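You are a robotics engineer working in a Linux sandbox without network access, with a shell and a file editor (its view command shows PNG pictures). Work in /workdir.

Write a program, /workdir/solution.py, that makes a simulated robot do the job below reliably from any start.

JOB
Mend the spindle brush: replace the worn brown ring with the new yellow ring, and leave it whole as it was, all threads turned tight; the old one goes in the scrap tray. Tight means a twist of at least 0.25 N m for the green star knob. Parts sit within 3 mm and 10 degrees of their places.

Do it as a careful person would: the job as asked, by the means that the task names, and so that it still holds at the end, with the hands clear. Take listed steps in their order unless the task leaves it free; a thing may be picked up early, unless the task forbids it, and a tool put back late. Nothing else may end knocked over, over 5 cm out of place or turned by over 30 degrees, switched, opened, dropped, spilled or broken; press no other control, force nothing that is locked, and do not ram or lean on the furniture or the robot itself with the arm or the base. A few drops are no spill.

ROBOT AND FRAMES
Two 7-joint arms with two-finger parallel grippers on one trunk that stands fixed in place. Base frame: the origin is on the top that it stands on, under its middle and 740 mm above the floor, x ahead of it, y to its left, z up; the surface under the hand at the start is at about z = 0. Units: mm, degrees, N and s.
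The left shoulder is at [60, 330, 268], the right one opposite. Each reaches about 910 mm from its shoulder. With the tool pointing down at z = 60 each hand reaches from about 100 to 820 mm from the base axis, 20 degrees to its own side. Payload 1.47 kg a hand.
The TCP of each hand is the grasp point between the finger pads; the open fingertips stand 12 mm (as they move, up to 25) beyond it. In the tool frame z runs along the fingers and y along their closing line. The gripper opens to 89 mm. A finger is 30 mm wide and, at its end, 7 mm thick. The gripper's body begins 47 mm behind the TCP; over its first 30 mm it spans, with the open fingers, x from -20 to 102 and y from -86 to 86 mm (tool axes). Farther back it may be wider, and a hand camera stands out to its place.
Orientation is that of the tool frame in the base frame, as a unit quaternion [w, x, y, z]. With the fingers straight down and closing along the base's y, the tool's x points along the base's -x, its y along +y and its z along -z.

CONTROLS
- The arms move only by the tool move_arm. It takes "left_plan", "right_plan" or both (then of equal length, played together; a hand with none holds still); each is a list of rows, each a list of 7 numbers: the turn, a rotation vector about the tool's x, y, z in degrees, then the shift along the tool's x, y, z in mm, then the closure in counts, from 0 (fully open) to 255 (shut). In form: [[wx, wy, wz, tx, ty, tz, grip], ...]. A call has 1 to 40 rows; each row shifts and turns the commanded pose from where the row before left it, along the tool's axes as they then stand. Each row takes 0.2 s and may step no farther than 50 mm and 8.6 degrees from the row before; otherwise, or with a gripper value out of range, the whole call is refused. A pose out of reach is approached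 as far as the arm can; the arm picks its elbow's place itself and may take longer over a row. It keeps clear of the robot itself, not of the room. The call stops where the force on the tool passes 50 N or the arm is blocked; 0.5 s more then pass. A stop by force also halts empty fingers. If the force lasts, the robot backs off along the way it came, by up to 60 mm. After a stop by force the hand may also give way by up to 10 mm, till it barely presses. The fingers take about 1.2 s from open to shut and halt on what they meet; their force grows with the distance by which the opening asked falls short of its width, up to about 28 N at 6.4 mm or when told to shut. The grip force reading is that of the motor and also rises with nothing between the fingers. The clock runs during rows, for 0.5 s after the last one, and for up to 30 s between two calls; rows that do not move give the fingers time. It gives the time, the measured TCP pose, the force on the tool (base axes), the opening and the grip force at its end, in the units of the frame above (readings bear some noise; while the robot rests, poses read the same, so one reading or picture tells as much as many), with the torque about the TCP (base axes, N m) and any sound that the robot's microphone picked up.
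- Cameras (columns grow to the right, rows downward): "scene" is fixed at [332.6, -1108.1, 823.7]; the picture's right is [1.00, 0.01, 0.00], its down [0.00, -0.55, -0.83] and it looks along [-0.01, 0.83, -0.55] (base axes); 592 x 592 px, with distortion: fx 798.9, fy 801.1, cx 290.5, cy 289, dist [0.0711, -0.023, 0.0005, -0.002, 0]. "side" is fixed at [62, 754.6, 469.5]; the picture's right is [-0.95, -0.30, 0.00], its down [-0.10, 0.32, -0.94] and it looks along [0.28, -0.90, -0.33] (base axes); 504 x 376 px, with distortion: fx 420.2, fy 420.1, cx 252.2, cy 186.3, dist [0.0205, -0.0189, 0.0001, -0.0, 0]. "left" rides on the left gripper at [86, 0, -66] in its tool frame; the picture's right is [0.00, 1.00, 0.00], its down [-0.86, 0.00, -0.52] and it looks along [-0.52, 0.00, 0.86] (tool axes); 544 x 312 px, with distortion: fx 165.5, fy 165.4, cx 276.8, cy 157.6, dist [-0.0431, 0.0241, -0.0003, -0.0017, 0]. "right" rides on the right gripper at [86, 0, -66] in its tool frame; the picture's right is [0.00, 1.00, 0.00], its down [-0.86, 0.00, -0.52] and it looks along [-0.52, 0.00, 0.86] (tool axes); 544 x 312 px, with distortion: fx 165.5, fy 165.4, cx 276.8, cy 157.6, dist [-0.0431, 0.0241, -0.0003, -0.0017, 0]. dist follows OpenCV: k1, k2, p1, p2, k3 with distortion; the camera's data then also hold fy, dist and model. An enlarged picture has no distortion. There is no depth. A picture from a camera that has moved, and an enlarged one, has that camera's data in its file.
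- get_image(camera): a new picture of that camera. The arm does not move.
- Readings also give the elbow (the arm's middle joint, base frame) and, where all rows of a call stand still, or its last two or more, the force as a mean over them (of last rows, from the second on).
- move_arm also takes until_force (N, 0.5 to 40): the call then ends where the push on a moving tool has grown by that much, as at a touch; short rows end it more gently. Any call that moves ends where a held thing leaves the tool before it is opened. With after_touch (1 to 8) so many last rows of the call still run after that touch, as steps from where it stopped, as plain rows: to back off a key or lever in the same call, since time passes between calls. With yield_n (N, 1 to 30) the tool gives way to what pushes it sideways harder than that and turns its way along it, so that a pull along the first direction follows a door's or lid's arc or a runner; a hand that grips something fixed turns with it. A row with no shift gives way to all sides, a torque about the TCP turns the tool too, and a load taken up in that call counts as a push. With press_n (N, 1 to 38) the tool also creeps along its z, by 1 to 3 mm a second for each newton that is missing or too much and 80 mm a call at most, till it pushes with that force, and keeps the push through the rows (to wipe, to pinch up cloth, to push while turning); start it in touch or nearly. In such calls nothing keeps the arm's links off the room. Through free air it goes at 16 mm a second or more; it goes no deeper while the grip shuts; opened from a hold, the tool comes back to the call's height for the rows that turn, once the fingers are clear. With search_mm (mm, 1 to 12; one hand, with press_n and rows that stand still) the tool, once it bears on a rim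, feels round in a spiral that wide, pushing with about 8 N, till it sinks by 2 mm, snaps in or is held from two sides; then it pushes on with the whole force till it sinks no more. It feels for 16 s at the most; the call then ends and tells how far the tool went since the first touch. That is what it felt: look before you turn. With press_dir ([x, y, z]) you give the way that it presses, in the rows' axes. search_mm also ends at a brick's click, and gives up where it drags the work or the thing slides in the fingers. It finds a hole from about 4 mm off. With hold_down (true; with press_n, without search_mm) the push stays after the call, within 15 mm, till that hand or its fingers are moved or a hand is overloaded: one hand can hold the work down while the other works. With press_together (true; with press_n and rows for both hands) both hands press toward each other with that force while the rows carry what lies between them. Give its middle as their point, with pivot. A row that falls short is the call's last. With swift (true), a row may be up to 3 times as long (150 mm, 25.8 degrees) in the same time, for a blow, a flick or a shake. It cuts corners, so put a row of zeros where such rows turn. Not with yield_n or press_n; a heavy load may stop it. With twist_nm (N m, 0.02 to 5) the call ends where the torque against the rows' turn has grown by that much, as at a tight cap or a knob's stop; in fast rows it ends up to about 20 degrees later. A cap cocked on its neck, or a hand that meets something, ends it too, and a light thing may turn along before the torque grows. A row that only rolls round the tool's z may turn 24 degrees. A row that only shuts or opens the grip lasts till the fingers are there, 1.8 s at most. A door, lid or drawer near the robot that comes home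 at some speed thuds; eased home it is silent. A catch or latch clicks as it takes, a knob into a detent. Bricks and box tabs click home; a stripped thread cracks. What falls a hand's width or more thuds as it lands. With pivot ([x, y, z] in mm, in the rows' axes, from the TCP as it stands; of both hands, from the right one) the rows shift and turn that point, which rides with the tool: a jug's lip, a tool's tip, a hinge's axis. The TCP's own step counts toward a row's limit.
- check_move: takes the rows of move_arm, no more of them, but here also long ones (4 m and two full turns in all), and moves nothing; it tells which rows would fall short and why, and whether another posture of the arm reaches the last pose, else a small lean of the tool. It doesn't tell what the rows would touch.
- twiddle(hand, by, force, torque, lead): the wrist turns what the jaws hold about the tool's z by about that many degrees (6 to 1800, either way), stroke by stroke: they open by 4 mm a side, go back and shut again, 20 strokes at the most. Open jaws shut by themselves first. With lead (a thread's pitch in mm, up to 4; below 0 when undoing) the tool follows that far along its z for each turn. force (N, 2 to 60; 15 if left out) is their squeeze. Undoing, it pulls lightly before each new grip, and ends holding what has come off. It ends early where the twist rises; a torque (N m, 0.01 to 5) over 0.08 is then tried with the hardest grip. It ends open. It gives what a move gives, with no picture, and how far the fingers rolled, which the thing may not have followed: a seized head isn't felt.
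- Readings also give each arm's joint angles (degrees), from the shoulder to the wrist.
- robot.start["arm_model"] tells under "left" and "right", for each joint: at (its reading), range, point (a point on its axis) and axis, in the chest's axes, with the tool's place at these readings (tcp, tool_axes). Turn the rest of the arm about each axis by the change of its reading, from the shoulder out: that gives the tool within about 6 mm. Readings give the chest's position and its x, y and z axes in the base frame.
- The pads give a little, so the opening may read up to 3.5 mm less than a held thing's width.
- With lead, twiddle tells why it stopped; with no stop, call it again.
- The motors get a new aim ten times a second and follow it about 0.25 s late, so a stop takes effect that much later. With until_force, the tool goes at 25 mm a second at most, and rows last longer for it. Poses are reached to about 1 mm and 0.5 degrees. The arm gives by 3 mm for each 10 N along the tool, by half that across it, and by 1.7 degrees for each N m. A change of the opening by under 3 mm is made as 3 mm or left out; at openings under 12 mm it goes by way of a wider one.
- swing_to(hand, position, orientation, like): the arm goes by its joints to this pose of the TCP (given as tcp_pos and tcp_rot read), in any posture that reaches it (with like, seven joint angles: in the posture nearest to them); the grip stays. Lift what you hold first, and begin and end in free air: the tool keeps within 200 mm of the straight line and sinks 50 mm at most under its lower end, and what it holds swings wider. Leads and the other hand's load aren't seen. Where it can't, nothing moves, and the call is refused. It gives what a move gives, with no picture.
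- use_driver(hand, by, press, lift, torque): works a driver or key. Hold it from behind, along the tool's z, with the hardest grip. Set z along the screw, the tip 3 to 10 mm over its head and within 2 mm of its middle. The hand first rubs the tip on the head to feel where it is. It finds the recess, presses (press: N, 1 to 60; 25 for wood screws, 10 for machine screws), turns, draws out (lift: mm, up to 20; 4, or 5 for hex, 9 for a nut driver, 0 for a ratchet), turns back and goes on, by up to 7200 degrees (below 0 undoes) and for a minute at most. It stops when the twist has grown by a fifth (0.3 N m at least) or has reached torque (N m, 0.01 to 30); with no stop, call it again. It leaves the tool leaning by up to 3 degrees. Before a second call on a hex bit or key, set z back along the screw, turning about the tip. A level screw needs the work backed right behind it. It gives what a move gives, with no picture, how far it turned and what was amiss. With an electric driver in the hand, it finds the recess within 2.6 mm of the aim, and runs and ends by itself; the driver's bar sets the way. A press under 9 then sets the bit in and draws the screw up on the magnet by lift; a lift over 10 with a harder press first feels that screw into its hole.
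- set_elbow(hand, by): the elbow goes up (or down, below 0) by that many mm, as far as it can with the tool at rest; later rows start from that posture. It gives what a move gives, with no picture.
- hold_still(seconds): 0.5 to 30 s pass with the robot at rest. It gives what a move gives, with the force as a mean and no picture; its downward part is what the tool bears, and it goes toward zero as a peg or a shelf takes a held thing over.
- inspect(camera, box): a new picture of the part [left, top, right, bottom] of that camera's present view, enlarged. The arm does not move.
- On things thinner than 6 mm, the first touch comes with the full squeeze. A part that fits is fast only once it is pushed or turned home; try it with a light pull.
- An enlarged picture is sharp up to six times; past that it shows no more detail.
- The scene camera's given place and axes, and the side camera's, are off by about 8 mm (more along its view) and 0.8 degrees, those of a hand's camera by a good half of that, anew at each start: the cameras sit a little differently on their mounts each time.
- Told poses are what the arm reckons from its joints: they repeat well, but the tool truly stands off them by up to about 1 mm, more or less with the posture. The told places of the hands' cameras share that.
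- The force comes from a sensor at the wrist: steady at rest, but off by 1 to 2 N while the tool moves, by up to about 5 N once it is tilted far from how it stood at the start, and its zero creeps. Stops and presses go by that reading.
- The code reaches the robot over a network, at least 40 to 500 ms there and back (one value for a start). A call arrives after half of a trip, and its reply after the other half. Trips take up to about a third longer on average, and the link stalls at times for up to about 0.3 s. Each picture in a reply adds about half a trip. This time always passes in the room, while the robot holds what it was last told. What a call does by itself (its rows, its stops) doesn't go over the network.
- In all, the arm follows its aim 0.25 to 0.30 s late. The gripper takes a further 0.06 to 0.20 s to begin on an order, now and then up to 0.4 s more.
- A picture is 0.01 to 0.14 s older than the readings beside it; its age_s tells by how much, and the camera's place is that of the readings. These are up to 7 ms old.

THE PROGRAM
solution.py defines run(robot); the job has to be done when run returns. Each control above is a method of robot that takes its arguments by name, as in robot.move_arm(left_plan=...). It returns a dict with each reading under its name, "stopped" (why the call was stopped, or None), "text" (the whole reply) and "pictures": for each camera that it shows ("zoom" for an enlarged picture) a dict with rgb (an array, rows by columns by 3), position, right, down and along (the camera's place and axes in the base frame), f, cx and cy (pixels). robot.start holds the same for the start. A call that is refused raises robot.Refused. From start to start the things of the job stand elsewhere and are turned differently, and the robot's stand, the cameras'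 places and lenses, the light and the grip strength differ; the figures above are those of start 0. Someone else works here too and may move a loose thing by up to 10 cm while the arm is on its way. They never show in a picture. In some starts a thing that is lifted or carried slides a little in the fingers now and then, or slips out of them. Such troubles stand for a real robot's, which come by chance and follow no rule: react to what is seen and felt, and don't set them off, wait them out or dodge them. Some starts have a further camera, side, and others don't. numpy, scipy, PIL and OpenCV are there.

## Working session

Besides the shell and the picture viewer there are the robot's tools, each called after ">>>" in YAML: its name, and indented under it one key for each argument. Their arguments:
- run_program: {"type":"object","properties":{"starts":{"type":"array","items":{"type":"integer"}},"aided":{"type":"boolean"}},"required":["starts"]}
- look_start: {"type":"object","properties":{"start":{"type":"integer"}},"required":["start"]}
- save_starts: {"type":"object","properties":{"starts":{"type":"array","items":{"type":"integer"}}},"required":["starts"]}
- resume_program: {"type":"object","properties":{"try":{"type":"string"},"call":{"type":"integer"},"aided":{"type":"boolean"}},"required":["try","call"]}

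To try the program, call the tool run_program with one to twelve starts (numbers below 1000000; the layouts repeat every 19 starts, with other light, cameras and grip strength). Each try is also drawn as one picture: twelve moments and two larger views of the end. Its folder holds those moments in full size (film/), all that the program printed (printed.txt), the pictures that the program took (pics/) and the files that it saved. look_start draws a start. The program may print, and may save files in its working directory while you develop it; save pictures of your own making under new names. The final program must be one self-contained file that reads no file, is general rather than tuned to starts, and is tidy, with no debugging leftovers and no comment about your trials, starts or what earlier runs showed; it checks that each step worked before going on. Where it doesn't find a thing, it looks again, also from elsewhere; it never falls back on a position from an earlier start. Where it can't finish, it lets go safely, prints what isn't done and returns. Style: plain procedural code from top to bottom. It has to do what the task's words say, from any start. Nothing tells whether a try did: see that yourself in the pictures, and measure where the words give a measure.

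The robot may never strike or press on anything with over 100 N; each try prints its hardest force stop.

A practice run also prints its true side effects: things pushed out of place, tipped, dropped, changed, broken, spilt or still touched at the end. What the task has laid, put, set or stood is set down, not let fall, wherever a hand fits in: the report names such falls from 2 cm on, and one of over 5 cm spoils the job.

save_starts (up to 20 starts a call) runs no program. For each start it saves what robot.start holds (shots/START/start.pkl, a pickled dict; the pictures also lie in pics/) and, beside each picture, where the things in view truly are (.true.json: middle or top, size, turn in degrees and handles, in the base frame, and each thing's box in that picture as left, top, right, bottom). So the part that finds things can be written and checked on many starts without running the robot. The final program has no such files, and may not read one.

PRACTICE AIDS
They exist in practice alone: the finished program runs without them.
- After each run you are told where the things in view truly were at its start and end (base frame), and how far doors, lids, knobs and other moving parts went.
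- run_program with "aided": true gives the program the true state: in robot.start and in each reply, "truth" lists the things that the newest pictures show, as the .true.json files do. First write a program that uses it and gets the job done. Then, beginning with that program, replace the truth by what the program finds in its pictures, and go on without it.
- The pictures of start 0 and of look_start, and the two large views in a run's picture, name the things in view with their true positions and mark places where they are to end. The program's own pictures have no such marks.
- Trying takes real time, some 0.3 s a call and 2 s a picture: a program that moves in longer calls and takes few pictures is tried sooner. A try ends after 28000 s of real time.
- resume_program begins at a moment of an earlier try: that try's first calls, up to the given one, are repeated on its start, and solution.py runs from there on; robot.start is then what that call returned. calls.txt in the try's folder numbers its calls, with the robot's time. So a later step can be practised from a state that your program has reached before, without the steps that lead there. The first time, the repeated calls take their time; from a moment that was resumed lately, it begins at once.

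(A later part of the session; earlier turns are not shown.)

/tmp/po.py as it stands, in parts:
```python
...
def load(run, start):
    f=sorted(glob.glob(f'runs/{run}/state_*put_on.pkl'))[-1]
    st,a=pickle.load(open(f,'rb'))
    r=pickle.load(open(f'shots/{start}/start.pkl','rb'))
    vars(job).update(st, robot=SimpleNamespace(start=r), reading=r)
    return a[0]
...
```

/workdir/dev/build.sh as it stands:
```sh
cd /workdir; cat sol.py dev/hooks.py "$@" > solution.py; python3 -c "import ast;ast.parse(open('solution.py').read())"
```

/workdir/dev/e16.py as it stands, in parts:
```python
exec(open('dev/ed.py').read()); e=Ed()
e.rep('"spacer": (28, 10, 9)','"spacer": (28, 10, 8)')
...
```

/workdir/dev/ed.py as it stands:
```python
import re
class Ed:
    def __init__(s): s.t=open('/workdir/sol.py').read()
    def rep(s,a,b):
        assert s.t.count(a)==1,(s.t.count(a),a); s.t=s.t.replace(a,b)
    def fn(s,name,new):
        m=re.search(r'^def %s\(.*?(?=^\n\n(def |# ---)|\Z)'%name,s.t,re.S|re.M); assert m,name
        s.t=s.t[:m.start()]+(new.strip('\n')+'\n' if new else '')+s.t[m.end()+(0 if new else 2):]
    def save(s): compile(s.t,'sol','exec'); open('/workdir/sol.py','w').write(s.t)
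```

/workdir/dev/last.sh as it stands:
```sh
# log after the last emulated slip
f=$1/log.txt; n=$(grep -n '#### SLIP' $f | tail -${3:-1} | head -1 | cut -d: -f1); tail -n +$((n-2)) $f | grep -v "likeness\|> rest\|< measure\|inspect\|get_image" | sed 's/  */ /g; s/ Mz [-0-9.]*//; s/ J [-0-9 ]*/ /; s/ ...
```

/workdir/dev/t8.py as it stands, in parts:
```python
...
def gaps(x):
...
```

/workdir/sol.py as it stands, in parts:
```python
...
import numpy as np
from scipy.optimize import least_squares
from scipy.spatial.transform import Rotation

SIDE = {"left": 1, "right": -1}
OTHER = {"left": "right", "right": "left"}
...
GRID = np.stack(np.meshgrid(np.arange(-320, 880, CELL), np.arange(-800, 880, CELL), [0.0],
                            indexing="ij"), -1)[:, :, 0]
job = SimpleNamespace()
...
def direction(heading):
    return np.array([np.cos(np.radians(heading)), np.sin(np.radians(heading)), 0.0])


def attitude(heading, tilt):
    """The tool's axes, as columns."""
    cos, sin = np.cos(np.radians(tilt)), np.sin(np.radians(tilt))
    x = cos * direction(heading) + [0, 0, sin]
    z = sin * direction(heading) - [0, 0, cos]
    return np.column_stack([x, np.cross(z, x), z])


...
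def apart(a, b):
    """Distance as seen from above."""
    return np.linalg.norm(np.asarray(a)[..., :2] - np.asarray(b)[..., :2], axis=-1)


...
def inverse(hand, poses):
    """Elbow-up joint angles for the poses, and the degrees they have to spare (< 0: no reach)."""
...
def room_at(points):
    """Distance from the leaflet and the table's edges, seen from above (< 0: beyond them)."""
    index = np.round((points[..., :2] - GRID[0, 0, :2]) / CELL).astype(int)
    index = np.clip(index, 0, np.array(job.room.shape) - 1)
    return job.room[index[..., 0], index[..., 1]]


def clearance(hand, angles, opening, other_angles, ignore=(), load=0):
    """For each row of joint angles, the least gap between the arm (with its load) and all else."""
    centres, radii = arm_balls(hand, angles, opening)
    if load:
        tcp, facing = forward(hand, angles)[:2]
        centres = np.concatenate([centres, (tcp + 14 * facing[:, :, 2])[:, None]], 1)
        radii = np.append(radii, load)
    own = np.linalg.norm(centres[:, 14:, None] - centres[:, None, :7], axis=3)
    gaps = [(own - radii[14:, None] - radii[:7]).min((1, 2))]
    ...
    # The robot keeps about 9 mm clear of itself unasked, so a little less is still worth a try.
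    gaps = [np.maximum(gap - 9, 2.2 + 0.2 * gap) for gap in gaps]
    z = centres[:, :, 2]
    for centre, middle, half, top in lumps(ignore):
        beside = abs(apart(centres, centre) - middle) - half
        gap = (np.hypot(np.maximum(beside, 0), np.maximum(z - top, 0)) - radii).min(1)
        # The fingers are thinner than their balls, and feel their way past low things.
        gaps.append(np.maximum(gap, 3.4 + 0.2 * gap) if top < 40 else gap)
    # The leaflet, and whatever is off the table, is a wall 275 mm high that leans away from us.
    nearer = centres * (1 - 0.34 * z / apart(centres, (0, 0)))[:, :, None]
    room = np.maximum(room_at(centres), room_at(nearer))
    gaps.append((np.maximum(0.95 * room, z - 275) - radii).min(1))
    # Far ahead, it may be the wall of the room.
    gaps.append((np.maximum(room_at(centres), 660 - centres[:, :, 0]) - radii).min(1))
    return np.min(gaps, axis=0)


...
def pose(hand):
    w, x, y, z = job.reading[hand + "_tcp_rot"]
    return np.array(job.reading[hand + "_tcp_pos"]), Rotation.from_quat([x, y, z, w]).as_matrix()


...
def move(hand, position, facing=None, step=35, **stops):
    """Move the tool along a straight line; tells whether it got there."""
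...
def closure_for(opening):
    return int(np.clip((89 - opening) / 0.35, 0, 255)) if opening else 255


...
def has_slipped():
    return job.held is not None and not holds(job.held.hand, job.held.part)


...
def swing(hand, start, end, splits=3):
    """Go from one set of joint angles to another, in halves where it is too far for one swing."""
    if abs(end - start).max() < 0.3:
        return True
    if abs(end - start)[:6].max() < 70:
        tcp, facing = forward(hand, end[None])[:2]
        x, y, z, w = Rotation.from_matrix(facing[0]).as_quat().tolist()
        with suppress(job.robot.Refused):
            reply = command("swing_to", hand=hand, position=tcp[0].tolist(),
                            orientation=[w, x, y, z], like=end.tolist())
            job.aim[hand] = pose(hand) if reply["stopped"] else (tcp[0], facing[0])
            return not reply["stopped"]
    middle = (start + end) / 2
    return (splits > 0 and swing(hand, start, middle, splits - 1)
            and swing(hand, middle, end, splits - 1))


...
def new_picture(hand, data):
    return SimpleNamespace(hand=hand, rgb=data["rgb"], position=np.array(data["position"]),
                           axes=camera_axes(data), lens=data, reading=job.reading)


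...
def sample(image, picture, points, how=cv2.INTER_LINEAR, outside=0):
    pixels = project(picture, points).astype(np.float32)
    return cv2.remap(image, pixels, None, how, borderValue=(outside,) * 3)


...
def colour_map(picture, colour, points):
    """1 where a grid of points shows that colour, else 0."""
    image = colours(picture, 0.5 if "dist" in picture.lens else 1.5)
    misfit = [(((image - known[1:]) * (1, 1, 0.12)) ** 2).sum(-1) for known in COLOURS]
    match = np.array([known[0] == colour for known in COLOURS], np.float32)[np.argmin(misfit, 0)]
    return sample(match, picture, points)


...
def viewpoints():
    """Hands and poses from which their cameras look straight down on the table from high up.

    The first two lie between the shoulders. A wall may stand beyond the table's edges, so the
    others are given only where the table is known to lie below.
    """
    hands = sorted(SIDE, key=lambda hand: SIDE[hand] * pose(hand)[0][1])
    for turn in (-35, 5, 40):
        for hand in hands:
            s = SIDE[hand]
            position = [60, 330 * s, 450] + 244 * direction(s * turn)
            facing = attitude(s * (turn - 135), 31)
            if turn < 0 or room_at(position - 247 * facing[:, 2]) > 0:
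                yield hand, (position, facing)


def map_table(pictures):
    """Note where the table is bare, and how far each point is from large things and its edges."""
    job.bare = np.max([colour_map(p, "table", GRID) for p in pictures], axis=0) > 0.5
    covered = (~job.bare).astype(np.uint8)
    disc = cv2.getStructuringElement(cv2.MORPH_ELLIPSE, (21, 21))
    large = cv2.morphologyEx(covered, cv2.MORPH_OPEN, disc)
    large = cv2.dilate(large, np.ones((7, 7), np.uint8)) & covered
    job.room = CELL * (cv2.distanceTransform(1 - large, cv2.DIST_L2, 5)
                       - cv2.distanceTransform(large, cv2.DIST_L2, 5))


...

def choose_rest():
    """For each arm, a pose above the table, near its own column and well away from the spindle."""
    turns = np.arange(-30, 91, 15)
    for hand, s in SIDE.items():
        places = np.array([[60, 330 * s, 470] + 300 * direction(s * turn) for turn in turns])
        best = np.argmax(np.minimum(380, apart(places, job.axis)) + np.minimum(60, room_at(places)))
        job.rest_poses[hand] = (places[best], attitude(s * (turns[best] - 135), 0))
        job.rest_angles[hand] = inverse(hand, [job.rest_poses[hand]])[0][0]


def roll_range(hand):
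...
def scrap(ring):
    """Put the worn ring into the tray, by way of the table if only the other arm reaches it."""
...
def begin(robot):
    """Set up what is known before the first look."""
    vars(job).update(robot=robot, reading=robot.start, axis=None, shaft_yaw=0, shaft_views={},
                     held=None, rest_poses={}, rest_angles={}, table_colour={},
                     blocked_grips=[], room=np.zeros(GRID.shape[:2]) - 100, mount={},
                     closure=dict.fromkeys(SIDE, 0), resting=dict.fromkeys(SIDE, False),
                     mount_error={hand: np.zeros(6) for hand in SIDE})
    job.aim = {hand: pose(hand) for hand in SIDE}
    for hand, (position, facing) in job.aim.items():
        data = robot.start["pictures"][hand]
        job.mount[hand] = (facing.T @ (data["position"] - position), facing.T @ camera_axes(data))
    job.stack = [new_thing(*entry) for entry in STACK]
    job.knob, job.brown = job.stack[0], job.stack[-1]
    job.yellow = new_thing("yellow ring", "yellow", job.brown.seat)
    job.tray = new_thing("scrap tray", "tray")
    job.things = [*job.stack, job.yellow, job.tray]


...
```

```bash
cd /workdir && grep -v "likeness\|< measure\|fit_edges\|inspect" runs/044_start102/log.txt | sed 's/  */ /g; s/ Mz [-0-9.]*//' | cut -c1-190 | head -70; head -60 runs/044_start102/calls.txt | tr '\n' ';' | sed 's/ s swing_to/S/g; s/ s move_arm/m/g; s/ s inspect/i/g'; echo; head -60 runs/043_start102/calls.txt | tr '\n' ';' | sed 's/ s swing_to/S/g; s/ s move_arm/m/g; s/ s inspect/i/g'
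```

```text
 0.0 > survey
 1.9 . 1 mo l [452. 481. 392.1] F [-0.1 0. 0.2] w 0.0 J -76 -16 46 100 11 90 149 
 4.0 . 2 mo r [391.1 21.8 421.7] F [ 0. -0.1 0.1] w 0.0 J 42 4 5 80 0 96 -133 
 5.6 . 3 sw r [ 260. -190.5 450.3] F [-0.5 -0.1 0.2] w 0.0 J 19 -20 -1 100 17 126 -145 
 9.5 . 4 sw l [389.4 289.5 417.9] F [0.4 0.3 0.2] w 0.0 J -29 -18 23 100 14 108 2 
 13.3 . 5 sw l [259.7 190.1 450.2] F [ 0.9 1.5 -0.1] w 0.0 J 17 -19 0 100 17 126 -145 
 13.3 . 6 get_image
 13.3 . 7 get_image
 13.3 < survey = (pic,pic) 
 13.3 < spot pic scrap tray = True [424.5 356.5 0. ]
 13.3 < spot pic yellow ring = True [ 2.5 204. 0. ]
 13.3 < choose_stance {'left': 1, 'right': -1} = None ('left', np.int64(60), np.int64(150), np.int64(315))
 13.3 > calibrate right
 13.3 > rest left
 17.6 . 8 sw l [272.2 542.4 470. ] F [ 0. 0.2 -0.2] w 0.0 J -41 -27 -2 102 -1 105 -134 
 24.0 . 9 sw r [209.6 173.1 240.3] F [ 0. -0.1 -0.2] w 0.0 J 68 10 5 102 -1 68 134 
 25.9 . 10 mo r [209.8 173.1 239.9] F [ 0.1 -0.3 -0.3] w 75.3 J 68 10 5 102 -1 67 134 
 25.9 > rest left
 27.6 . 12 sw r [210.3 172.8 320.3] F [-0.3 -0.2 -0.1] w 75.3 J 68 9 6 91 -1 80 134 
 31.6 . 13 sw r [209.9 172.6 320. ] F [ 0. -0.2 -0.2] w 75.3 J 68 9 6 91 -1 80 -16 
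 32.8 . 14 sw r [210.2 172.7 239.8] F [-0.2 -0.1 -0.5] w 75.3 J 73 10 1 102 0 68 -16 
 32.8 > rest left
 34.4 . 16 sw r [209.9 172.1 319.2] F [-0.3 -0.3 -0.3] w 75.3 J 72 9 2 91 0 80 -16 
 37.0 . 17 sw r [210.1 172.9 320.3] F [-0.2 -0.2 -0.3] w 75.3 J 75 9 -1 91 0 80 74 
 38.2 . 18 sw r [209.6 173.1 240.8] F [-0.2 0.1 0.1] w 75.3 J 74 10 -1 102 0 68 74 
 38.2 > rest left
 40.1 . 20 sw r [209.6 173.1 400.3] F [-0.6 -0.4 0.4] w 75.3 J 73 12 1 74 0 94 74 
 43.0 . 21 sw r [210.1 172.9 400.2] F [ 0.3 -0.3 -0.2] w 75.3 J 70 -15 0 118 17 45 -29 
 44.5 . 22 sw r [209.5 172.7 234.3] F [ 0. -0.7 0. ] w 75.3 J 73 -7 0 137 32 19 -45 
 44.5 > rest left
 46.1 . 24 sw r [174.7 107.9 239.9] F [ 0.1 -0.1 0.1] w 75.3 J 74 -22 1 150 28 19 -39 
 46.1 > rest left
 47.8 . 26 sw r [251. 153.1 234.8] F [-0.4 -0.3 0.2] w 75.3 J 67 -7 0 136 36 23 -54 
 47.8 > rest left
 49.5 . 28 sw r [209.4 138.4 325.2] F [-0.3 -0.4 -0.1] w 75.3 J 68 -20 1 134 22 34 -36 
 49.5 < solve_mount (pic,pic,pic,pic) [210. 173. 154.] = ([214.6 181.2 154. ],7) 
 49.5 < solve_mount (pic,pic,pic,pic) [214.6 181.2 154. ] = ([214.7 181.3 154. ],7) 
 49.5 < calibrate = None [ 0.7 3.6 1.5 0.2 0.4 -0.1] [214.7 181.3 0. ]
 49.5 > calibrate left
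 49.5 > rest right
 54.5 . 30 sw r [384.7 -60.8 394.6] F [ 0.1 -0.5 0.2] w 75.3 J 34 -23 1 118 11 70 -86 
 56.4 . 31 sw r [ 359.8 -330.8 469.6] F [ 0. -0.7 -0.3] w 75.3 J -1 -27 0 102 0 105 -135 
 58.5 . 32 sw l [321. 331.6 365.5] F [-0.4 -0.1 0.2] w 0.0 J 3 -42 -2 129 -1 92 -134 
 60.3 . 33 sw l [214.7 181.4 240.1] F [ 0. 0. -0.2] w 0.0 J 45 -56 -1 157 -1 79 -135 
 62.4 . 34 mo l [214.6 181.3 239.6] F [ 0. -0.1 0. ] w 75.3 J 45 -56 -1 157 -1 79 -135 
 62.4 > rest right
 66.1 . 36 sw l [214.6 181.3 239.5] F [ 0.2 -0.1 -0.2] w 75.3 J 44 -56 0 157 0 79 -16 
 66.1 > rest right
 69.6 . 38 sw l [214.7 181.3 240. ] F [ 0.1 0.1 -0.1] w 75.3 J 40 -56 2 157 2 79 101 
 69.6 > rest right
 71.7 . 40 sw l [214.6 181.5 235. ] F [-0.1 0.7 -0.4] w 75.3 J 70 -36 3 150 -24 91 136 
 71.7 > rest right
 73.3 . 42 sw l [151.3 142.8 239.8] F [-0.3 0.3 -0.4] w 75.3 J 82 -30 4 144 -17 95 148 
 73.3 > rest right
 74.9 . 44 sw l [239.9 143.8 234.7] F [-0.6 0.2 -0.7] w 75.3 J 70 -26 0 143 -26 88 137 
 74.9 > rest right
 76.6 . 46 sw l [197.2 151.3 325.3] F [-0.4 0.4 -0.4] w 75.3 J 74 -32 4 133 -22 105 136 
 76.6 < solve_mount (pic,pic,pic,pic) [214.7 181.3 154. ] = ([214.1 181.2 154. ],7) 
 76.6 < solve_mount (pic,pic,pic,pic) [214.1 181.2 154. ] = ([214.1 181.2 154. ],7) 
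 76.6 < calibrate = None [ 4.9 3.3 -0.8 -0.2 0. -0.3] [214.1 181.2 0. ]
 76.6 < spot pic scrap tray = True [428. 363.5 0. ]
 76.6 < spot pic yellow ring = True [ 6. 211. 0.]
 76.6 < choose_stance (left) = None ('left', np.int64(75), np.int64(165), np.int64(315))
 81.0 . 48 mo l [197.4 151.3 325. ] F [-0.4 0.2 -0.2] w 70.5 J 74 -32 4 132 -22 105 136 
 81.0 > rest right
 82.7 . 49 sw l [213.9 181. 241.5] F [ 0.1 0. -0.1] w 70.5 J 40 -56 3 156 2 79 161 
 86.1 . 50 mo l [214.2 181.3 181.1] F [-0.1 -0.3 0. ] w 70.5 J 40 -55 3 166 3 69 161 
 86.1 < lower left [214.1 181.2 180.9] _ 8 = 0.21 
 86.1 < sight_knob = [214.1 181.1 154. ] 
 86.1 rest poses {'left': array([272.1, 542.1, 470. ]), 'right': array([ 360., -330., 470.])} {'left': array([ -45. , -27.1, 0. , 102. , -0. , 105.1, -135. ]), 'right': array([ -0. , -27. , 
1 1.9m;2 4.0m;3 5.6S;4 9.5S;5 13.3S;6 13.5 s get_image;7 13.7 s get_image;8 17.6S;9 24.0S;10 25.9m;11 26.1i;12 27.6S;13 31.6S;14 32.8S;15 32.9i;16 34.4S;17 37.0S;18 38.2S;19 38.4i;20 40.1S;21 43.0S;22 44.5S;23 44.6i;24 46.1S;25 46.3i;26 47.8S;27 47.9i;28 49.5S;29 49.6i;30 54.5S;31 56.4S;32 58.5S;33 60.3S;34 62.4m;35 62.5i;36 66.1S;37 66.2i;38 69.6S;39 69.8i;40 71.7S;41 71.9i;42 73.3S;43 73.5i;44 74.9S;45 75.1i;46 76.6S;47 76.7i;48 81.0m;49 82.7S;50 86.1m;51 86.3i;
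1 1.9m;2 4.0m;3 5.6S;4 9.5S;5 13.3S;6 13.5 s get_image;7 13.7 s get_image;8 17.9S;9 24.4S;10 26.5m;11 26.7i;12 28.1S;13 32.0S;14 33.1S;15 33.3i;16 34.7S;17 37.4S;18 38.5S;19 38.7i;20 40.4S;21 43.4S;22 44.8S;23 45.0i;24 46.5S;25 46.7i;26 48.4S;27 48.5i;28 50.0S;29 50.2i;30 55.4S;31 57.1S;32 58.3S;33 59.6S;34 60.8S;35 62.1S;36 64.0S;37 65.8S;38 67.7m;39 67.9i;40 69.4S;41 70.6S;42 71.9S;43 73.1S;44 74.4S;45 77.8S;46 78.0i;47 79.3S;48 80.6S;49 81.9S;50 83.1S;51 84.4S;52 87.8S;53 88.0i;54 89.4S;55 90.7S;56 92.0S;57 93.2S;58 94.5S;59 96.2S;60 96.4i;
```

```bash
cd /workdir && python3 - <<'EOF'
from PIL import Image
import glob
fs=['runs/045_start102/pics/000_scene.png','runs/045_start102/pics/000_side.png','runs/043_start102/pics/008_left.png','runs/043_start102/pics/009_right.png']
ims=[Image.open(f).convert('RGB') for f in fs]
W=Image.new('RGB',(1200,960))
W.paste(ims[0],(0,0)); W.paste(ims[1],(620,0)); W.paste(ims[2],(0,620)); W.paste(ims[3],(620,620))
W.save('/tmp/v102.png'); print([i.size for i in ims])
EOF
```

```text
[(592, 592), (504, 376), (544, 312), (544, 312)]
```

View /tmp/v102.png

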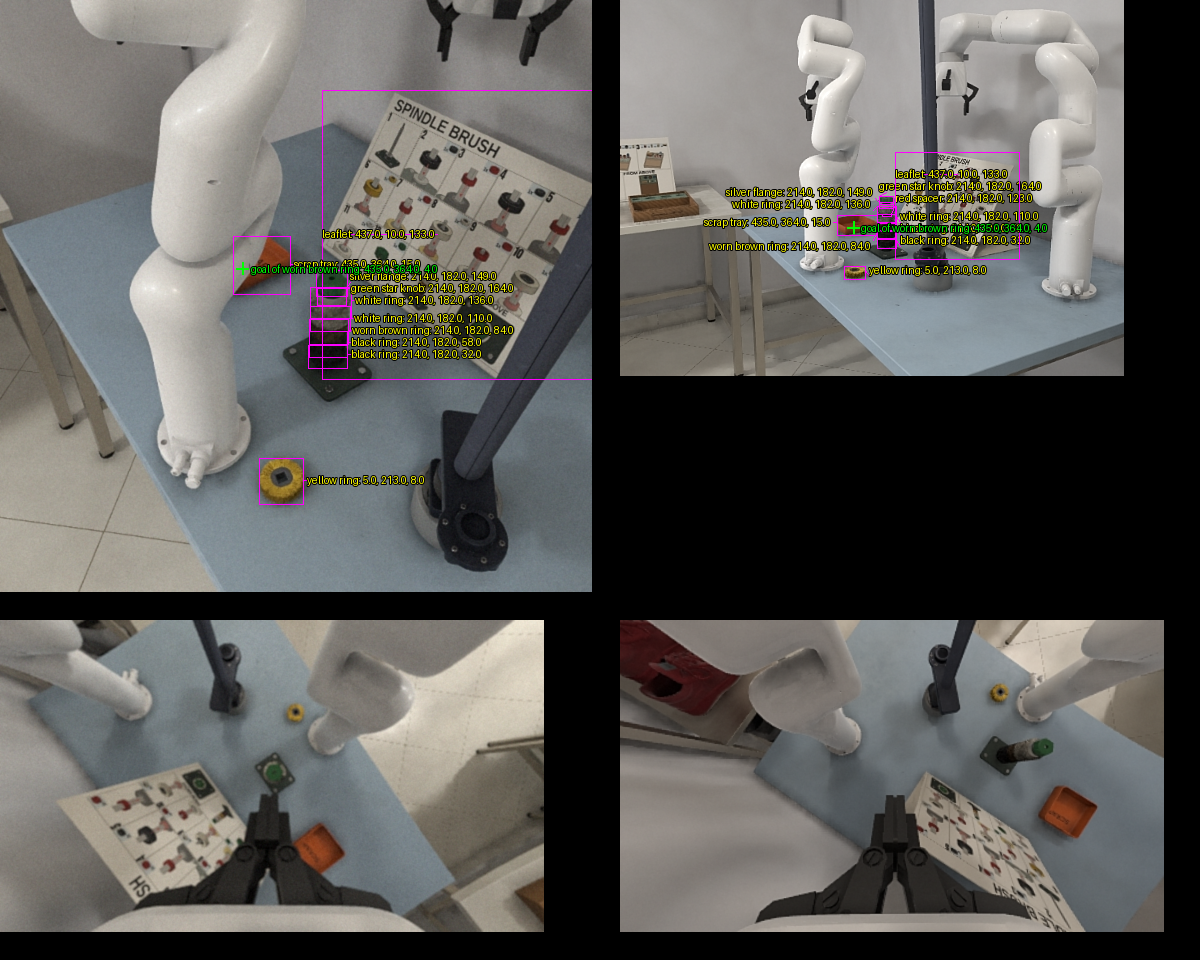

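```bash
cd /workdir && cat runs/043_start102/pics/008_left.json | head -c 900; echo; cat > /tmp/room.py <<'EOF'
import pickle, sys, glob, json, numpy as np, cv2
from types import SimpleNamespace
sys.path.insert(0,'/workdir')
import sol as S
from sol import *
def pics(run):
    out=[]
    for f in sorted(glob.glob(f'runs/{run}/pics/0[01]*_[lr]*.png')):
        if '/000_' in f: continue
        hand=f.split('_')[-1][:-4]
        d=json.load(open(f[:-4]+'.json')); d=d.get('camera',d) if isinstance(d.get('camera'),dict) else d
        d['rgb']=cv2.imread(f)[...,::-1].copy()
        out.append(new_picture(hand,d))
    return out[:2]
def setup(run):
    vars(job).update(reading=None, table_colour={}, mount_error={h:np.zeros(6) for h in SIDE})
    P=pics(run)
    for p in P:
        job.table_colour[p.hand]=np.median(sample(p.rgb,p,GRID[45:85,70:130]),(0,1))
    map_table(P)
    return P
def draw(run,axis):
    P=setup(run)
    tiles=[sample(p.rgb,p,GRID) for p in P]
    m=np.zeros(GRID.shape[:2]+(3,),np.uint8); m[job.room>0]=(90,90,90); m[job.bare]=(200,200,200); m[job.bare&(job.room>60)]=(255,255,255)
    tiles.append(m); tiles=[cv2.resize(t,None,fx=2,fy=2,interpolation=cv2.INTER_NEAREST) for t in tiles]
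    turns=np.arange(-30,91,15)
    for hand,s in SIDE.items():
        places=np.array([[60,330*s,470]+300*direction(s*t) for t in turns])
        sc=np.minimum(380,apart(places,axis))+np.minimum(60,room_at(places))
        print(run,hand,np.round(room_at(places)),np.round(sc),places[np.argmax(sc)].round())
        for t in tiles:
            for i,p in enumerate(places):
                cv2.circle(t,(int((p[1]+800)/4),int((p[0]+320)/4)),3,(255,0,0) if i==np.argmax(sc) else (0,160,0),-1)
    return np.hstack([t[::-1,::-1] for t in tiles])
if __name__=='__main__':
    rows=[draw(r,a) for r,a in (('043_start102',(210,173)),('044_start102',(210,173)),('042_start83',(210,173)),('042_start89',(285,252)))]
    cv2.imwrite('/tmp/room.png',np.vstack(rows)[...,::-1])
EOF
python3 /tmp/room.py
```

```text
{"position": [220.3, 183.1, 551.4], "right": [-0.1713, 0.9853, 0.0], "down": [0.9853, 0.1713, 0.0012], "along": [0.0012, 0.0003, -1.0], "f": 165.5, "cx": 276.8, "cy": 157.6, "fy": 165.4, "dist": [-0.0431, 0.0241, -0.0003, -0.0017, 0], "model": "radial", "age_s": 0.083}
043_start102 left [107. 136. 179. 230. 157.  78.  -8. -74. -80.] [170. 221. 277. 333. 386. 434. 372. 306. 300.] [272. 542. 470.]
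043_start102 right [-26. -24.  40.  56. -18. -29. -18.  22.  -8.] [344. 356. 420. 436. 362. 351. 362. 402. 372.] [ 350. -408.  470.]
044_start102 left [107. 134. 179. 230. 157.  78.  -8. -74. -80.] [170. 221. 277. 333. 386. 434. 372. 306. 300.] [272. 542. 470.]
044_start102 right [-26. -24.  42.  40.  24. -29. -18.  22.  29.] [344. 356. 422. 420. 404. 351. 362. 402. 409.] [ 360. -330.  470.]
042_start83 left [ 102.  134.  177.  235.  163.   85.    8.  -67. -130.] [170. 221. 277. 333. 386. 434. 388. 313. 250.] [272. 542. 470.]
042_start83 right [  8.  -8.  43.  18. -18. -29. -18.  22. -26.] [378. 372. 423. 398. 362. 351. 362. 402. 354.] [ 360. -330.  470.]
042_start89 left [ 62. 101. 146. 211. 157.  78.  -8. -74. -85.] [140. 125. 168. 229. 291. 350. 338. 306. 295.] [272. 542. 470.]
042_start89 right [ 11.  40.  56.  18. -18. -29. -22. -62. -86.] [391. 420. 436. 398. 362. 351. 358. 318. 294.] [ 360. -330.  470.]
```

View /tmp/room.png

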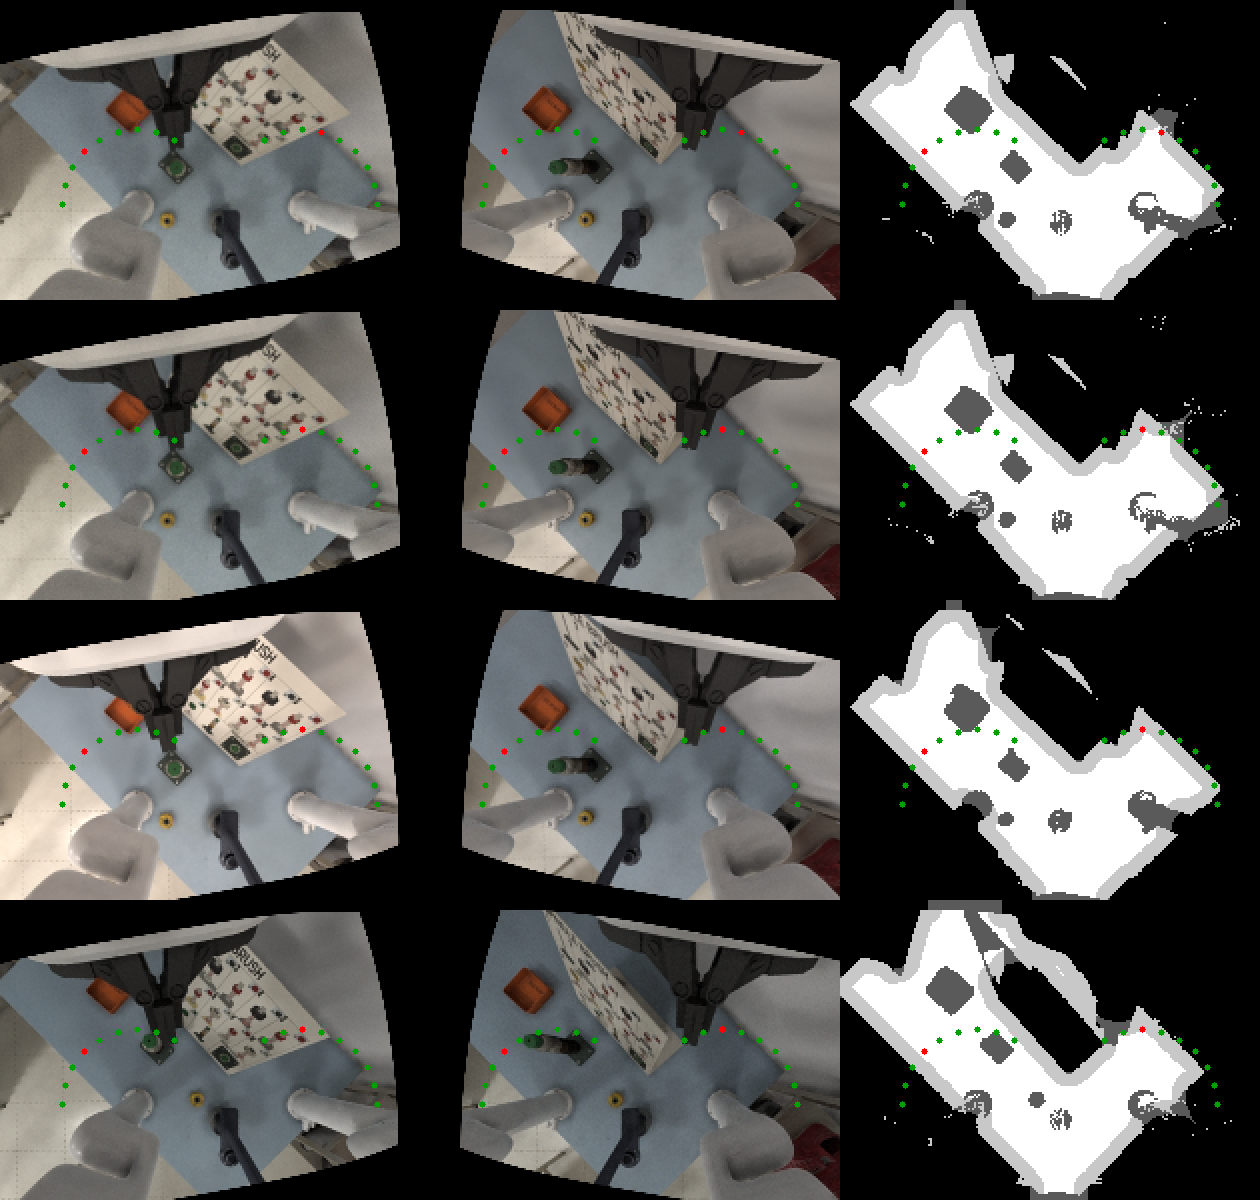

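```bash
cd /workdir && cat > /tmp/room2.py <<'EOF'
exec(open('/tmp/room.py').read().split("def draw")[0])
from scipy.spatial import ConvexHull
import collections
runs=[r[5:] for r in sorted(glob.glob('runs/0[2-4]*_start*')) if len(glob.glob(r+'/pics/0[01]*_[lr]*.png'))>=4]
maps=collections.defaultdict(list)
for r in runs:
    try: P=setup(r)
    except Exception as e: print(r,e); continue
    if len({p.hand for p in P})<2 or min(p.position[2] for p in P)<500: continue
    raw=np.max([colour_map(p,"table",GRID) for p in P],axis=0)>0.5
    maps[int(r.split('start')[1])%19].append((r,raw))
pickle.dump(dict(maps),open('/tmp/maps.pkl','wb'))
print({k:len(v) for k,v in sorted(maps.items())})
def clean(raw):
    b=cv2.morphologyEx(raw.astype(np.uint8),cv2.MORPH_OPEN,np.ones((3,3),np.uint8))
    l=cv2.connectedComponents(b,connectivity=4)[1]
    return l==np.bincount(l[l>0]).argmax()
tiles=[]
for k in range(19):
    m=np.zeros(GRID.shape[:2]+(3,),np.uint8)
    m[np.any([raw for _,raw in maps[k]],0)]=(160,0,0)
    f=np.mean([clean(raw) for _,raw in maps[k]],0)
    m[f>0]=(80+175*f[f>0,None]).astype(np.uint8)
    m=cv2.resize(m,None,fx=1.5,fy=1.5,interpolation=cv2.INTER_NEAREST)
    for _,raw in maps[k]:
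        pts=GRID[clean(raw)][:,:2]; h=ConvexHull(pts)
        for (a,b),e in zip(h.simplices,h.equations):
            if e[0]>0.35: cv2.line(m,*[(int((p[1]+800)/8*1.5),int((p[0]+320)/8*1.5)) for p in (pts[a],pts[b])],(0,255,0))
    m=m[::-1,::-1].copy(); cv2.putText(m,str(k),(5,20),0,0.6,(255,255,0),2); tiles.append(m)
tiles.append(tiles[0]*0)
cv2.imwrite('/tmp/room.png',np.vstack([np.hstack(tiles[i:i+4]) for i in range(0,20,4)])[...,::-1])
EOF
python3 /tmp/room2.py
```

```text
{0: 8, 1: 5, 2: 6, 3: 5, 4: 7, 5: 5, 6: 4, 7: 7, 8: 5, 9: 5, 10: 8, 11: 3, 12: 2, 13: 9, 14: 5, 15: 6, 16: 6, 17: 6, 18: 8}
```

View /tmp/room.png

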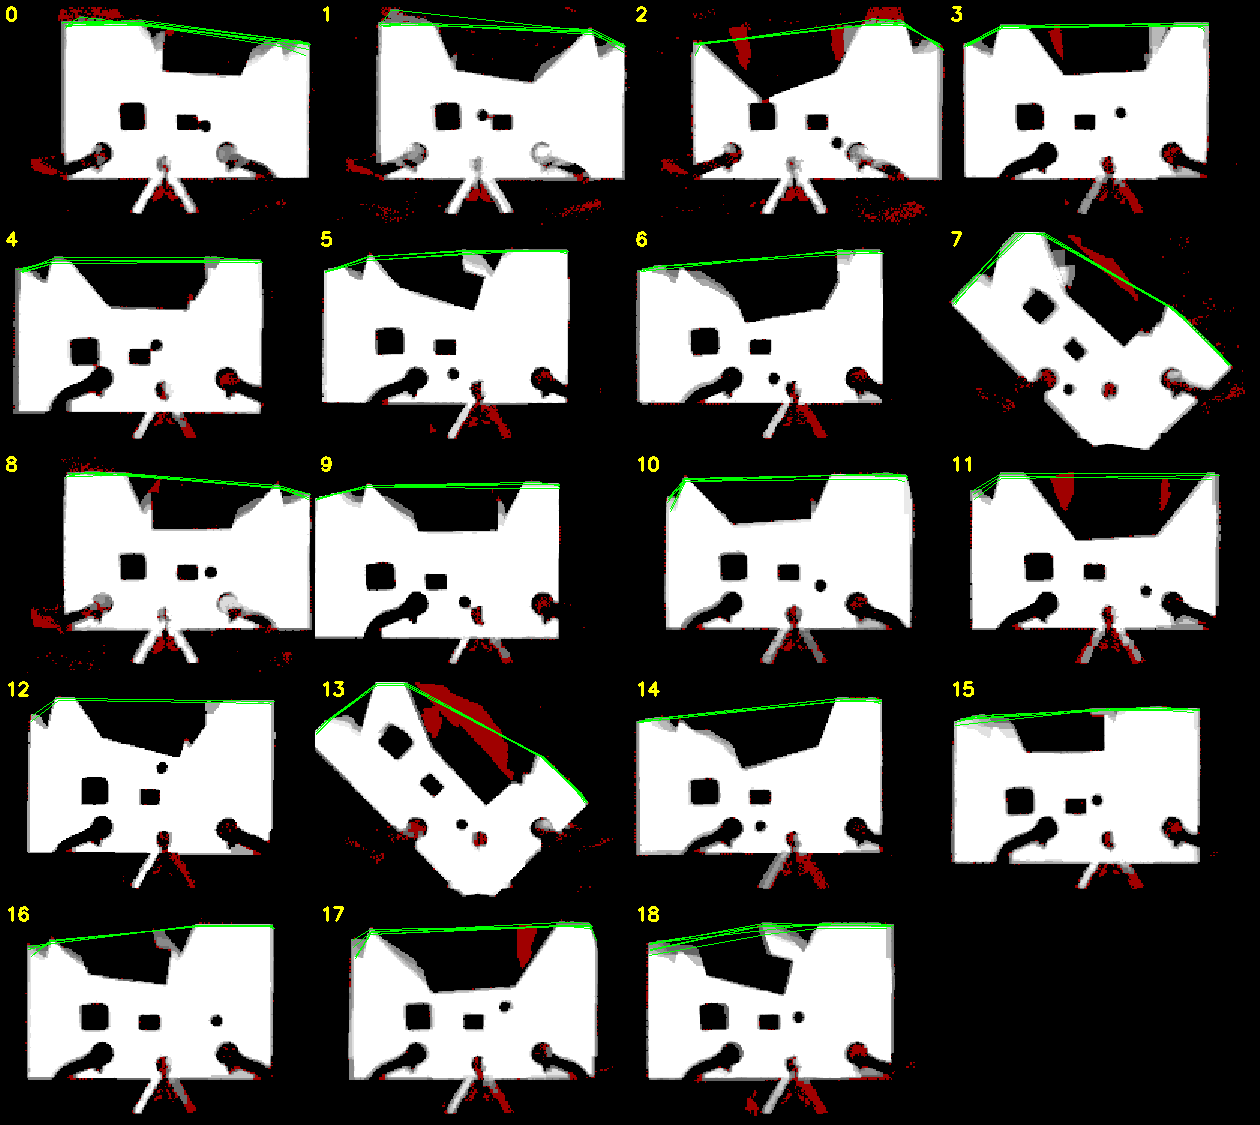

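```bash
cd /workdir && cat > /tmp/e3.py <<'EOF'
exec(open('dev/ed.py').read()); e=Ed()
e.rep('''from scipy.optimize import least_squares
''','''from scipy.optimize import least_squares
from scipy.spatial import ConvexHull
''')
e.rep('''def clearance(hand,''','''def wall_gap(points):
    """Distance from the table's far and side edges, at each of which a wall may stand."""
    return -(points[..., :2] @ job.walls[:, :2].T + job.walls[:, 2]).max(-1, initial=-1000)


def clearance(hand,''')
e.rep('''    # Far ahead, it may be the wall of the room.
    gaps.append((np.maximum(room_at(centres), 660 - centres[:, :, 0]) - radii).min(1))
''','''    gaps.append((wall_gap(centres[:, 7:]) - radii[7:]).min(1))
''')
e.rep('''    # The leaflet, and whatever is off the table, is a wall 275 mm high that leans away from us.
''','''    # The leaflet, and whatever is off the table, is taken as 275 mm high and leaning away.
''')
e.rep('''        return True
    if abs(end - start)[:6].max() < 70:
''','''        return True
    # Where the arm has twice met something, it does not try again.
    if sum(abs(end - angles).max() < 3 for angles in job.bumps[hand]) > 1:
        return False
    if abs(end - start)[:6].max() < 70:
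''')
e.rep('''            job.aim[hand] = pose(hand) if reply["stopped"] else (tcp[0], facing[0])
''','''            job.aim[hand] = pose(hand) if reply["stopped"] else (tcp[0], facing[0])
            if reply["stopped"] and not has_slipped():
                job.bumps[hand].append(end)
''')
e.rep('''    The first two lie between the shoulders. A wall may stand beyond the table's edges, so the
    others are given only where the table is known to lie below.
''','''    The first two lie between the shoulders; the others are given only where the wrist is known
    to be clear of the walls.
''')
e.rep('''            if turn < 0 or room_at(position - 247 * facing[:, 2]) > 0:
''','''            if turn < 0 or wall_gap(position - 247 * facing[:, 2]) > 100:
''')
e.rep('''    job.bare = np.max([colour_map(p, "table", GRID) for p in pictures], axis=0) > 0.5
    covered = (~job.bare).astype(np.uint8)
''','''    shown = np.max([colour_map(p, "table", GRID) for p in pictures], axis=0) > 0.5
    # Walls and floor may have specks of the same colour; the table is the largest patch.
    shown = cv2.morphologyEx(shown.astype(np.uint8), cv2.MORPH_OPEN, np.ones((3, 3), np.uint8))
    patches = cv2.connectedComponents(shown, connectivity=4)[1]
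    job.bare = patches == np.argmax(np.bincount(patches[patches > 0]))
    edges = ConvexHull(GRID[job.bare][:, :2]).equations
    job.walls = edges[edges[:, 0] > -0.35]
    covered = (~job.bare).astype(np.uint8)
''')
e.fn('choose_rest','''def choose_rest():
    """For each arm, a pose high above the table, well away from the spindle and the walls."""
    radii, turns = np.transpose(list(product((300, 250, 200), range(-15, 91, 15))))
    for hand, s in SIDE.items():
        places = [60, 330 * s, 470] + radii[:, None] * [direction(s * turn) for turn in turns]
        best = np.argmax(np.minimum(380, apart(places, job.axis)) + np.minimum(60, room_at(places))
                         + 3 * np.minimum(130, wall_gap(places)) + radii / 10)
        job.rest_poses[hand] = (places[best], attitude(s * (turns[best] - 135), 0))
        job.rest_angles[hand] = inverse(hand, [job.rest_poses[hand]])[0][0]
''')
e.rep('''                     blocked_grips=[], room=np.zeros(GRID.shape[:2]) - 100, mount={},
''','''                     blocked_grips=[], bumps={hand: [] for hand in SIDE}, mount={},
                     room=np.zeros(GRID.shape[:2]) - 100, walls=np.zeros((0, 3)),
''')
e.save()
EOF
python3 /tmp/e3.py && awk 'length>100' sol.py; cat > /tmp/room3.py <<'EOF'
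exec(open('/tmp/room.py').read().split("def draw")[0])
import collections
maps=pickle.load(open('/tmp/maps.pkl','rb'))
for k in range(19):
    r0=pickle.load(open(f'shots/{k}/start.pkl','rb'))
    st=pickle.load(open(sorted(glob.glob([f for f in (f'runs/{r}' for r,_ in maps[k]) if glob.glob(f+'/state_*scrap.pkl')][-1]+'/state_*scrap.pkl'))[0],'rb'))[0]
    out=collections.Counter()
    for r,_ in maps[k]:
        setup(r); vars(job).update(axis=st['axis'], robot=SimpleNamespace(start=r0), reading=r0, rest_poses={}, rest_angles={}, things=[])
        choose_rest()
        d=[]
        for h in SIDE:
            a,sp=inverse(h,[job.rest_poses[h]])
            d.append('%s %s J2 %d sp %d cl %d'%(h[0],job.rest_poses[h][0][:2].round(),a[0,1],sp[0],10*round(clearance(h,a,89,job.rest_angles[OTHER[h]])[0]/10)))
        out[' | '.join(d)+' views %d'%len(list(viewpoints()))]+=1
    print(k,'old',[st['rest_poses'][h][0][:2].round().tolist() for h in SIDE])
    for o,c in out.items(): print('    ',c,o)
EOF
python3 /tmp/room3.py
cat > /tmp/t_probe.py <<'EOF'

def run(robot):
    vars(job).update(robot=robot, reading=robot.start, held=None, closure={'left': 0, 'right': closure_for(75)}, bumps={'left': [], 'right': []})
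    job.aim = {h: pose(h) for h in SIDE}
    facing = attitude(120, 0)
    swing('right', np.array(job.reading['right_joint angles']), inverse('right', [(np.array([290., -330, 470]), facing)])[0][0])
    print('from', pose('right')[0])
    print('arrived', move('right', np.array([350., -408, 470]), facing, 4, until_force=5), pose('right')[0], job.reading['stopped'], job.reading['right_force'])
    move('right', np.array([290., -330, 470]), facing)
EOF
sh dev/build.sh /tmp/t_probe.py
```

```text
0 old [[350.0, 252.0], [272.0, -542.0]]
     3 l [350. 252.] J2 -27 sp 39 cl 180 | r [ 272. -542.] J2 -27 sp 40 cl 160 views 4
     2 l [350. 252.] J2 -27 sp 39 cl 190 | r [ 272. -542.] J2 -27 sp 40 cl 150 views 4
     1 l [350. 252.] J2 -27 sp 39 cl 200 | r [ 272. -542.] J2 -27 sp 40 cl 160 views 4
     2 l [350. 252.] J2 -27 sp 39 cl 210 | r [ 272. -542.] J2 -27 sp 40 cl 160 views 4
1 old [[350.0, 252.0], [272.0, -542.0]]
     1 l [350. 252.] J2 -27 sp 40 cl 180 | r [ 272. -542.] J2 -27 sp 39 cl 170 views 4
     2 l [350. 252.] J2 -27 sp 40 cl 210 | r [ 272. -542.] J2 -27 sp 39 cl 160 views 4
     1 l [350. 252.] J2 -27 sp 40 cl 190 | r [ 272. -542.] J2 -27 sp 39 cl 160 views 4
     1 l [350. 252.] J2 -27 sp 40 cl 180 | r [ 272. -542.] J2 -27 sp 39 cl 150 views 4
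2 old [[350.0, 252.0], [272.0, -542.0]]
     1 l [360. 330.] J2 -27 sp 39 cl 130 | r [ 272. -542.] J2 -27 sp 39 cl 160 views 4
     2 l [360. 330.] J2 -27 sp 39 cl 140 | r [ 272. -542.] J2 -27 sp 39 cl 150 views 4
     2 l [350. 252.] J2 -27 sp 39 cl 180 | r [ 272. -542.] J2 -27 sp 39 cl 180 views 4
     1 l [360. 330.] J2 -27 sp 39 cl 120 | r [ 272. -542.] J2 -27 sp 39 cl 160 views 4
3 old [[272.0, 542.0], [350.0, -252.0]]
     1 l [272. 542.] J2 -27 sp 39 cl 160 | r [ 350. -252.] J2 -27 sp 40 cl 190 views 4
     2 l [272. 542.] J2 -27 sp 39 cl 150 | r [ 350. -252.] J2 -27 sp 40 cl 190 views 4
     2 l [272. 542.] J2 -27 sp 39 cl 160 | r [ 350. -252.] J2 -27 sp 40 cl 180 views 4
4 old [[272.0, 542.0], [350.0, -252.0]]
     6 l [272. 542.] J2 -27 sp 40 cl 160 | r [ 350. -252.] J2 -27 sp 40 cl 180 views 4
     1 l [272. 542.] J2 -27 sp 40 cl 190 | r [ 350. -252.] J2 -27 sp 40 cl 170 views 4
5 old [[210.0, 590.0], [350.0, -252.0]]
     3 l [210. 590.] J2 -27 sp 40 cl 170 | r [ 350. -252.] J2 -27 sp 39 cl 140 views 4
     1 l [210. 590.] J2 -27 sp 40 cl 150 | r [ 350. -252.] J2 -27 sp 39 cl 130 views 4
     1 l [210. 590.] J2 -27 sp 40 cl 170 | r [ 350. -252.] J2 -27 sp 39 cl 130 views 4
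6 old [[210.0, 590.0], [350.0, -252.0]]
     1 l [210. 590.] J2 -27 sp 39 cl 170 | r [ 350. -252.] J2 -27 sp 40 cl 130 views 4
     2 l [210. 590.] J2 -27 sp 39 cl 160 | r [ 350. -252.] J2 -27 sp 40 cl 130 views 4
     1 l [210. 590.] J2 -27 sp 39 cl 180 | r [ 350. -252.] J2 -27 sp 40 cl 130 views 4
7 old [[272.0, 542.0], [360.0, -330.0]]
     2 l [272. 542.] J2 -27 sp 40 cl 180 | r [ 253. -278.] J2 -43 sp 39 cl 110 views 4
     4 l [272. 542.] J2 -27 sp 40 cl 180 | r [ 253. -278.] J2 -43 sp 39 cl 100 views 4
     1 l [272. 542.] J2 -27 sp 40 cl 180 | r [ 260. -330.] J2 -43 sp 39 cl 70 views 4
8 old [[350.0, 252.0], [272.0, -542.0]]
     1 l [350. 252.] J2 -27 sp 39 cl 200 | r [ 272. -542.] J2 -27 sp 40 cl 170 views 4
     2 l [350. 252.] J2 -27 sp 39 cl 190 | r [ 272. -542.] J2 -27 sp 40 cl 160 views 4
     1 l [350. 252.] J2 -27 sp 39 cl 200 | r [ 272. -542.] J2 -27 sp 40 cl 160 views 4
     1 l [350. 252.] J2 -27 sp 39 cl 190 | r [ 272. -542.] J2 -27 sp 40 cl 150 views 4
9 old [[138.0, 620.0], [320.0, -180.0]]
     5 l [138. 620.] J2 -27 sp 39 cl 180 | r [ 350. -252.] J2 -27 sp 40 cl 90 views 4
10 old [[350.0, 408.0], [360.0, -330.0]]
     6 l [350. 408.] J2 -27 sp 39 cl 180 | r [ 360. -330.] J2 -27 sp 40 cl 220 views 4
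     1 l [350. 408.] J2 -27 sp 39 cl 190 | r [ 360. -330.] J2 -27 sp 40 cl 220 views 4
     1 l [350. 408.] J2 -27 sp 39 cl 180 | r [ 360. -330.] J2 -27 sp 40 cl 210 views 4
11 old [[320.0, 480.0], [360.0, -330.0]]
     1 l [320. 480.] J2 -27 sp 40 cl 180 | r [ 360. -330.] J2 -27 sp 39 cl 180 views 5
     1 l [320. 480.] J2 -27 sp 40 cl 180 | r [ 360. -330.] J2 -27 sp 39 cl 160 views 5
     1 l [320. 480.] J2 -27 sp 40 cl 190 | r [ 360. -330.] J2 -27 sp 39 cl 170 views 5
12 old [[320.0, 480.0], [360.0, -330.0]]
     1 l [320. 480.] J2 -27 sp 40 cl 160 | r [ 360. -330.] J2 -27 sp 39 cl 180 views 4
     1 l [320. 480.] J2 -27 sp 40 cl 180 | r [ 360. -330.] J2 -27 sp 39 cl 170 views 5
13 old [[272.0, 542.0], [360.0, -330.0]]
     3 l [210. 590.] J2 -27 sp 39 cl 180 | r [ 260. -330.] J2 -43 sp 40 cl 70 views 4
     4 l [210. 590.] J2 -27 sp 39 cl 180 | r [ 253. -278.] J2 -43 sp 40 cl 100 views 4
     1 l [210. 590.] J2 -27 sp 39 cl 180 | r [ 253. -278.] J2 -43 sp 40 cl 110 views 4
     1 l [272. 542.] J2 -27 sp 39 cl 180 | r [ 253. -278.] J2 -43 sp 40 cl 110 views 4
14 old [[210.0, 590.0], [350.0, -252.0]]
     1 l [210. 590.] J2 -27 sp 39 cl 180 | r [ 350. -252.] J2 -27 sp 40 cl 120 views 4
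     3 l [210. 590.] J2 -27 sp 39 cl 160 | r [ 350. -252.] J2 -27 sp 40 cl 130 views 4
     1 l [210. 590.] J2 -27 sp 39 cl 170 | r [ 350. -252.] J2 -27 sp 40 cl 120 views 4
15 old [[210.0, 590.0], [320.0, -180.0]]
     1 l [210. 590.] J2 -27 sp 40 cl 180 | r [ 350. -252.] J2 -27 sp 40 cl 130 views 4
     1 l [210. 590.] J2 -27 sp 40 cl 170 | r [ 350. -252.] J2 -27 sp 40 cl 150 views 4
     3 l [210. 590.] J2 -27 sp 40 cl 160 | r [ 350. -252.] J2 -27 sp 40 cl 140 views 4
     1 l [210. 590.] J2 -27 sp 40 cl 170 | r [ 350. -252.] J2 -27 sp 40 cl 130 views 4
16 old [[320.0, 480.0], [360.0, -330.0]]
     2 l [320. 480.] J2 -27 sp 40 cl 170 | r [ 360. -330.] J2 -27 sp 40 cl 160 views 5
     2 l [320. 480.] J2 -27 sp 40 cl 180 | r [ 360. -330.] J2 -27 sp 40 cl 170 views 5
     1 l [320. 480.] J2 -27 sp 40 cl 170 | r [ 360. -330.] J2 -27 sp 40 cl 180 views 5
     1 l [320. 480.] J2 -27 sp 40 cl 160 | r [ 360. -330.] J2 -27 sp 40 cl 180 views 4
17 old [[350.0, 408.0], [360.0, -330.0]]
     6 l [350. 408.] J2 -27 sp 40 cl 180 | r [ 360. -330.] J2 -27 sp 39 cl 180 views 4
18 old [[272.0, 542.0], [350.0, -252.0]]
     4 l [272. 542.] J2 -27 sp 40 cl 160 | r [ 350. -252.] J2 -27 sp 39 cl 180 views 4
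     1 l [272. 542.] J2 -27 sp 40 cl 170 | r [ 350. -252.] J2 -27 sp 39 cl 180 views 4
     2 l [272. 542.] J2 -27 sp 40 cl 160 | r [ 350. -252.] J2 -27 sp 39 cl 200 views 4
     1 l [272. 542.] J2 -27 sp 40 cl 160 | r [ 350. -252.] J2 -27 sp 39 cl 190 views 4
```

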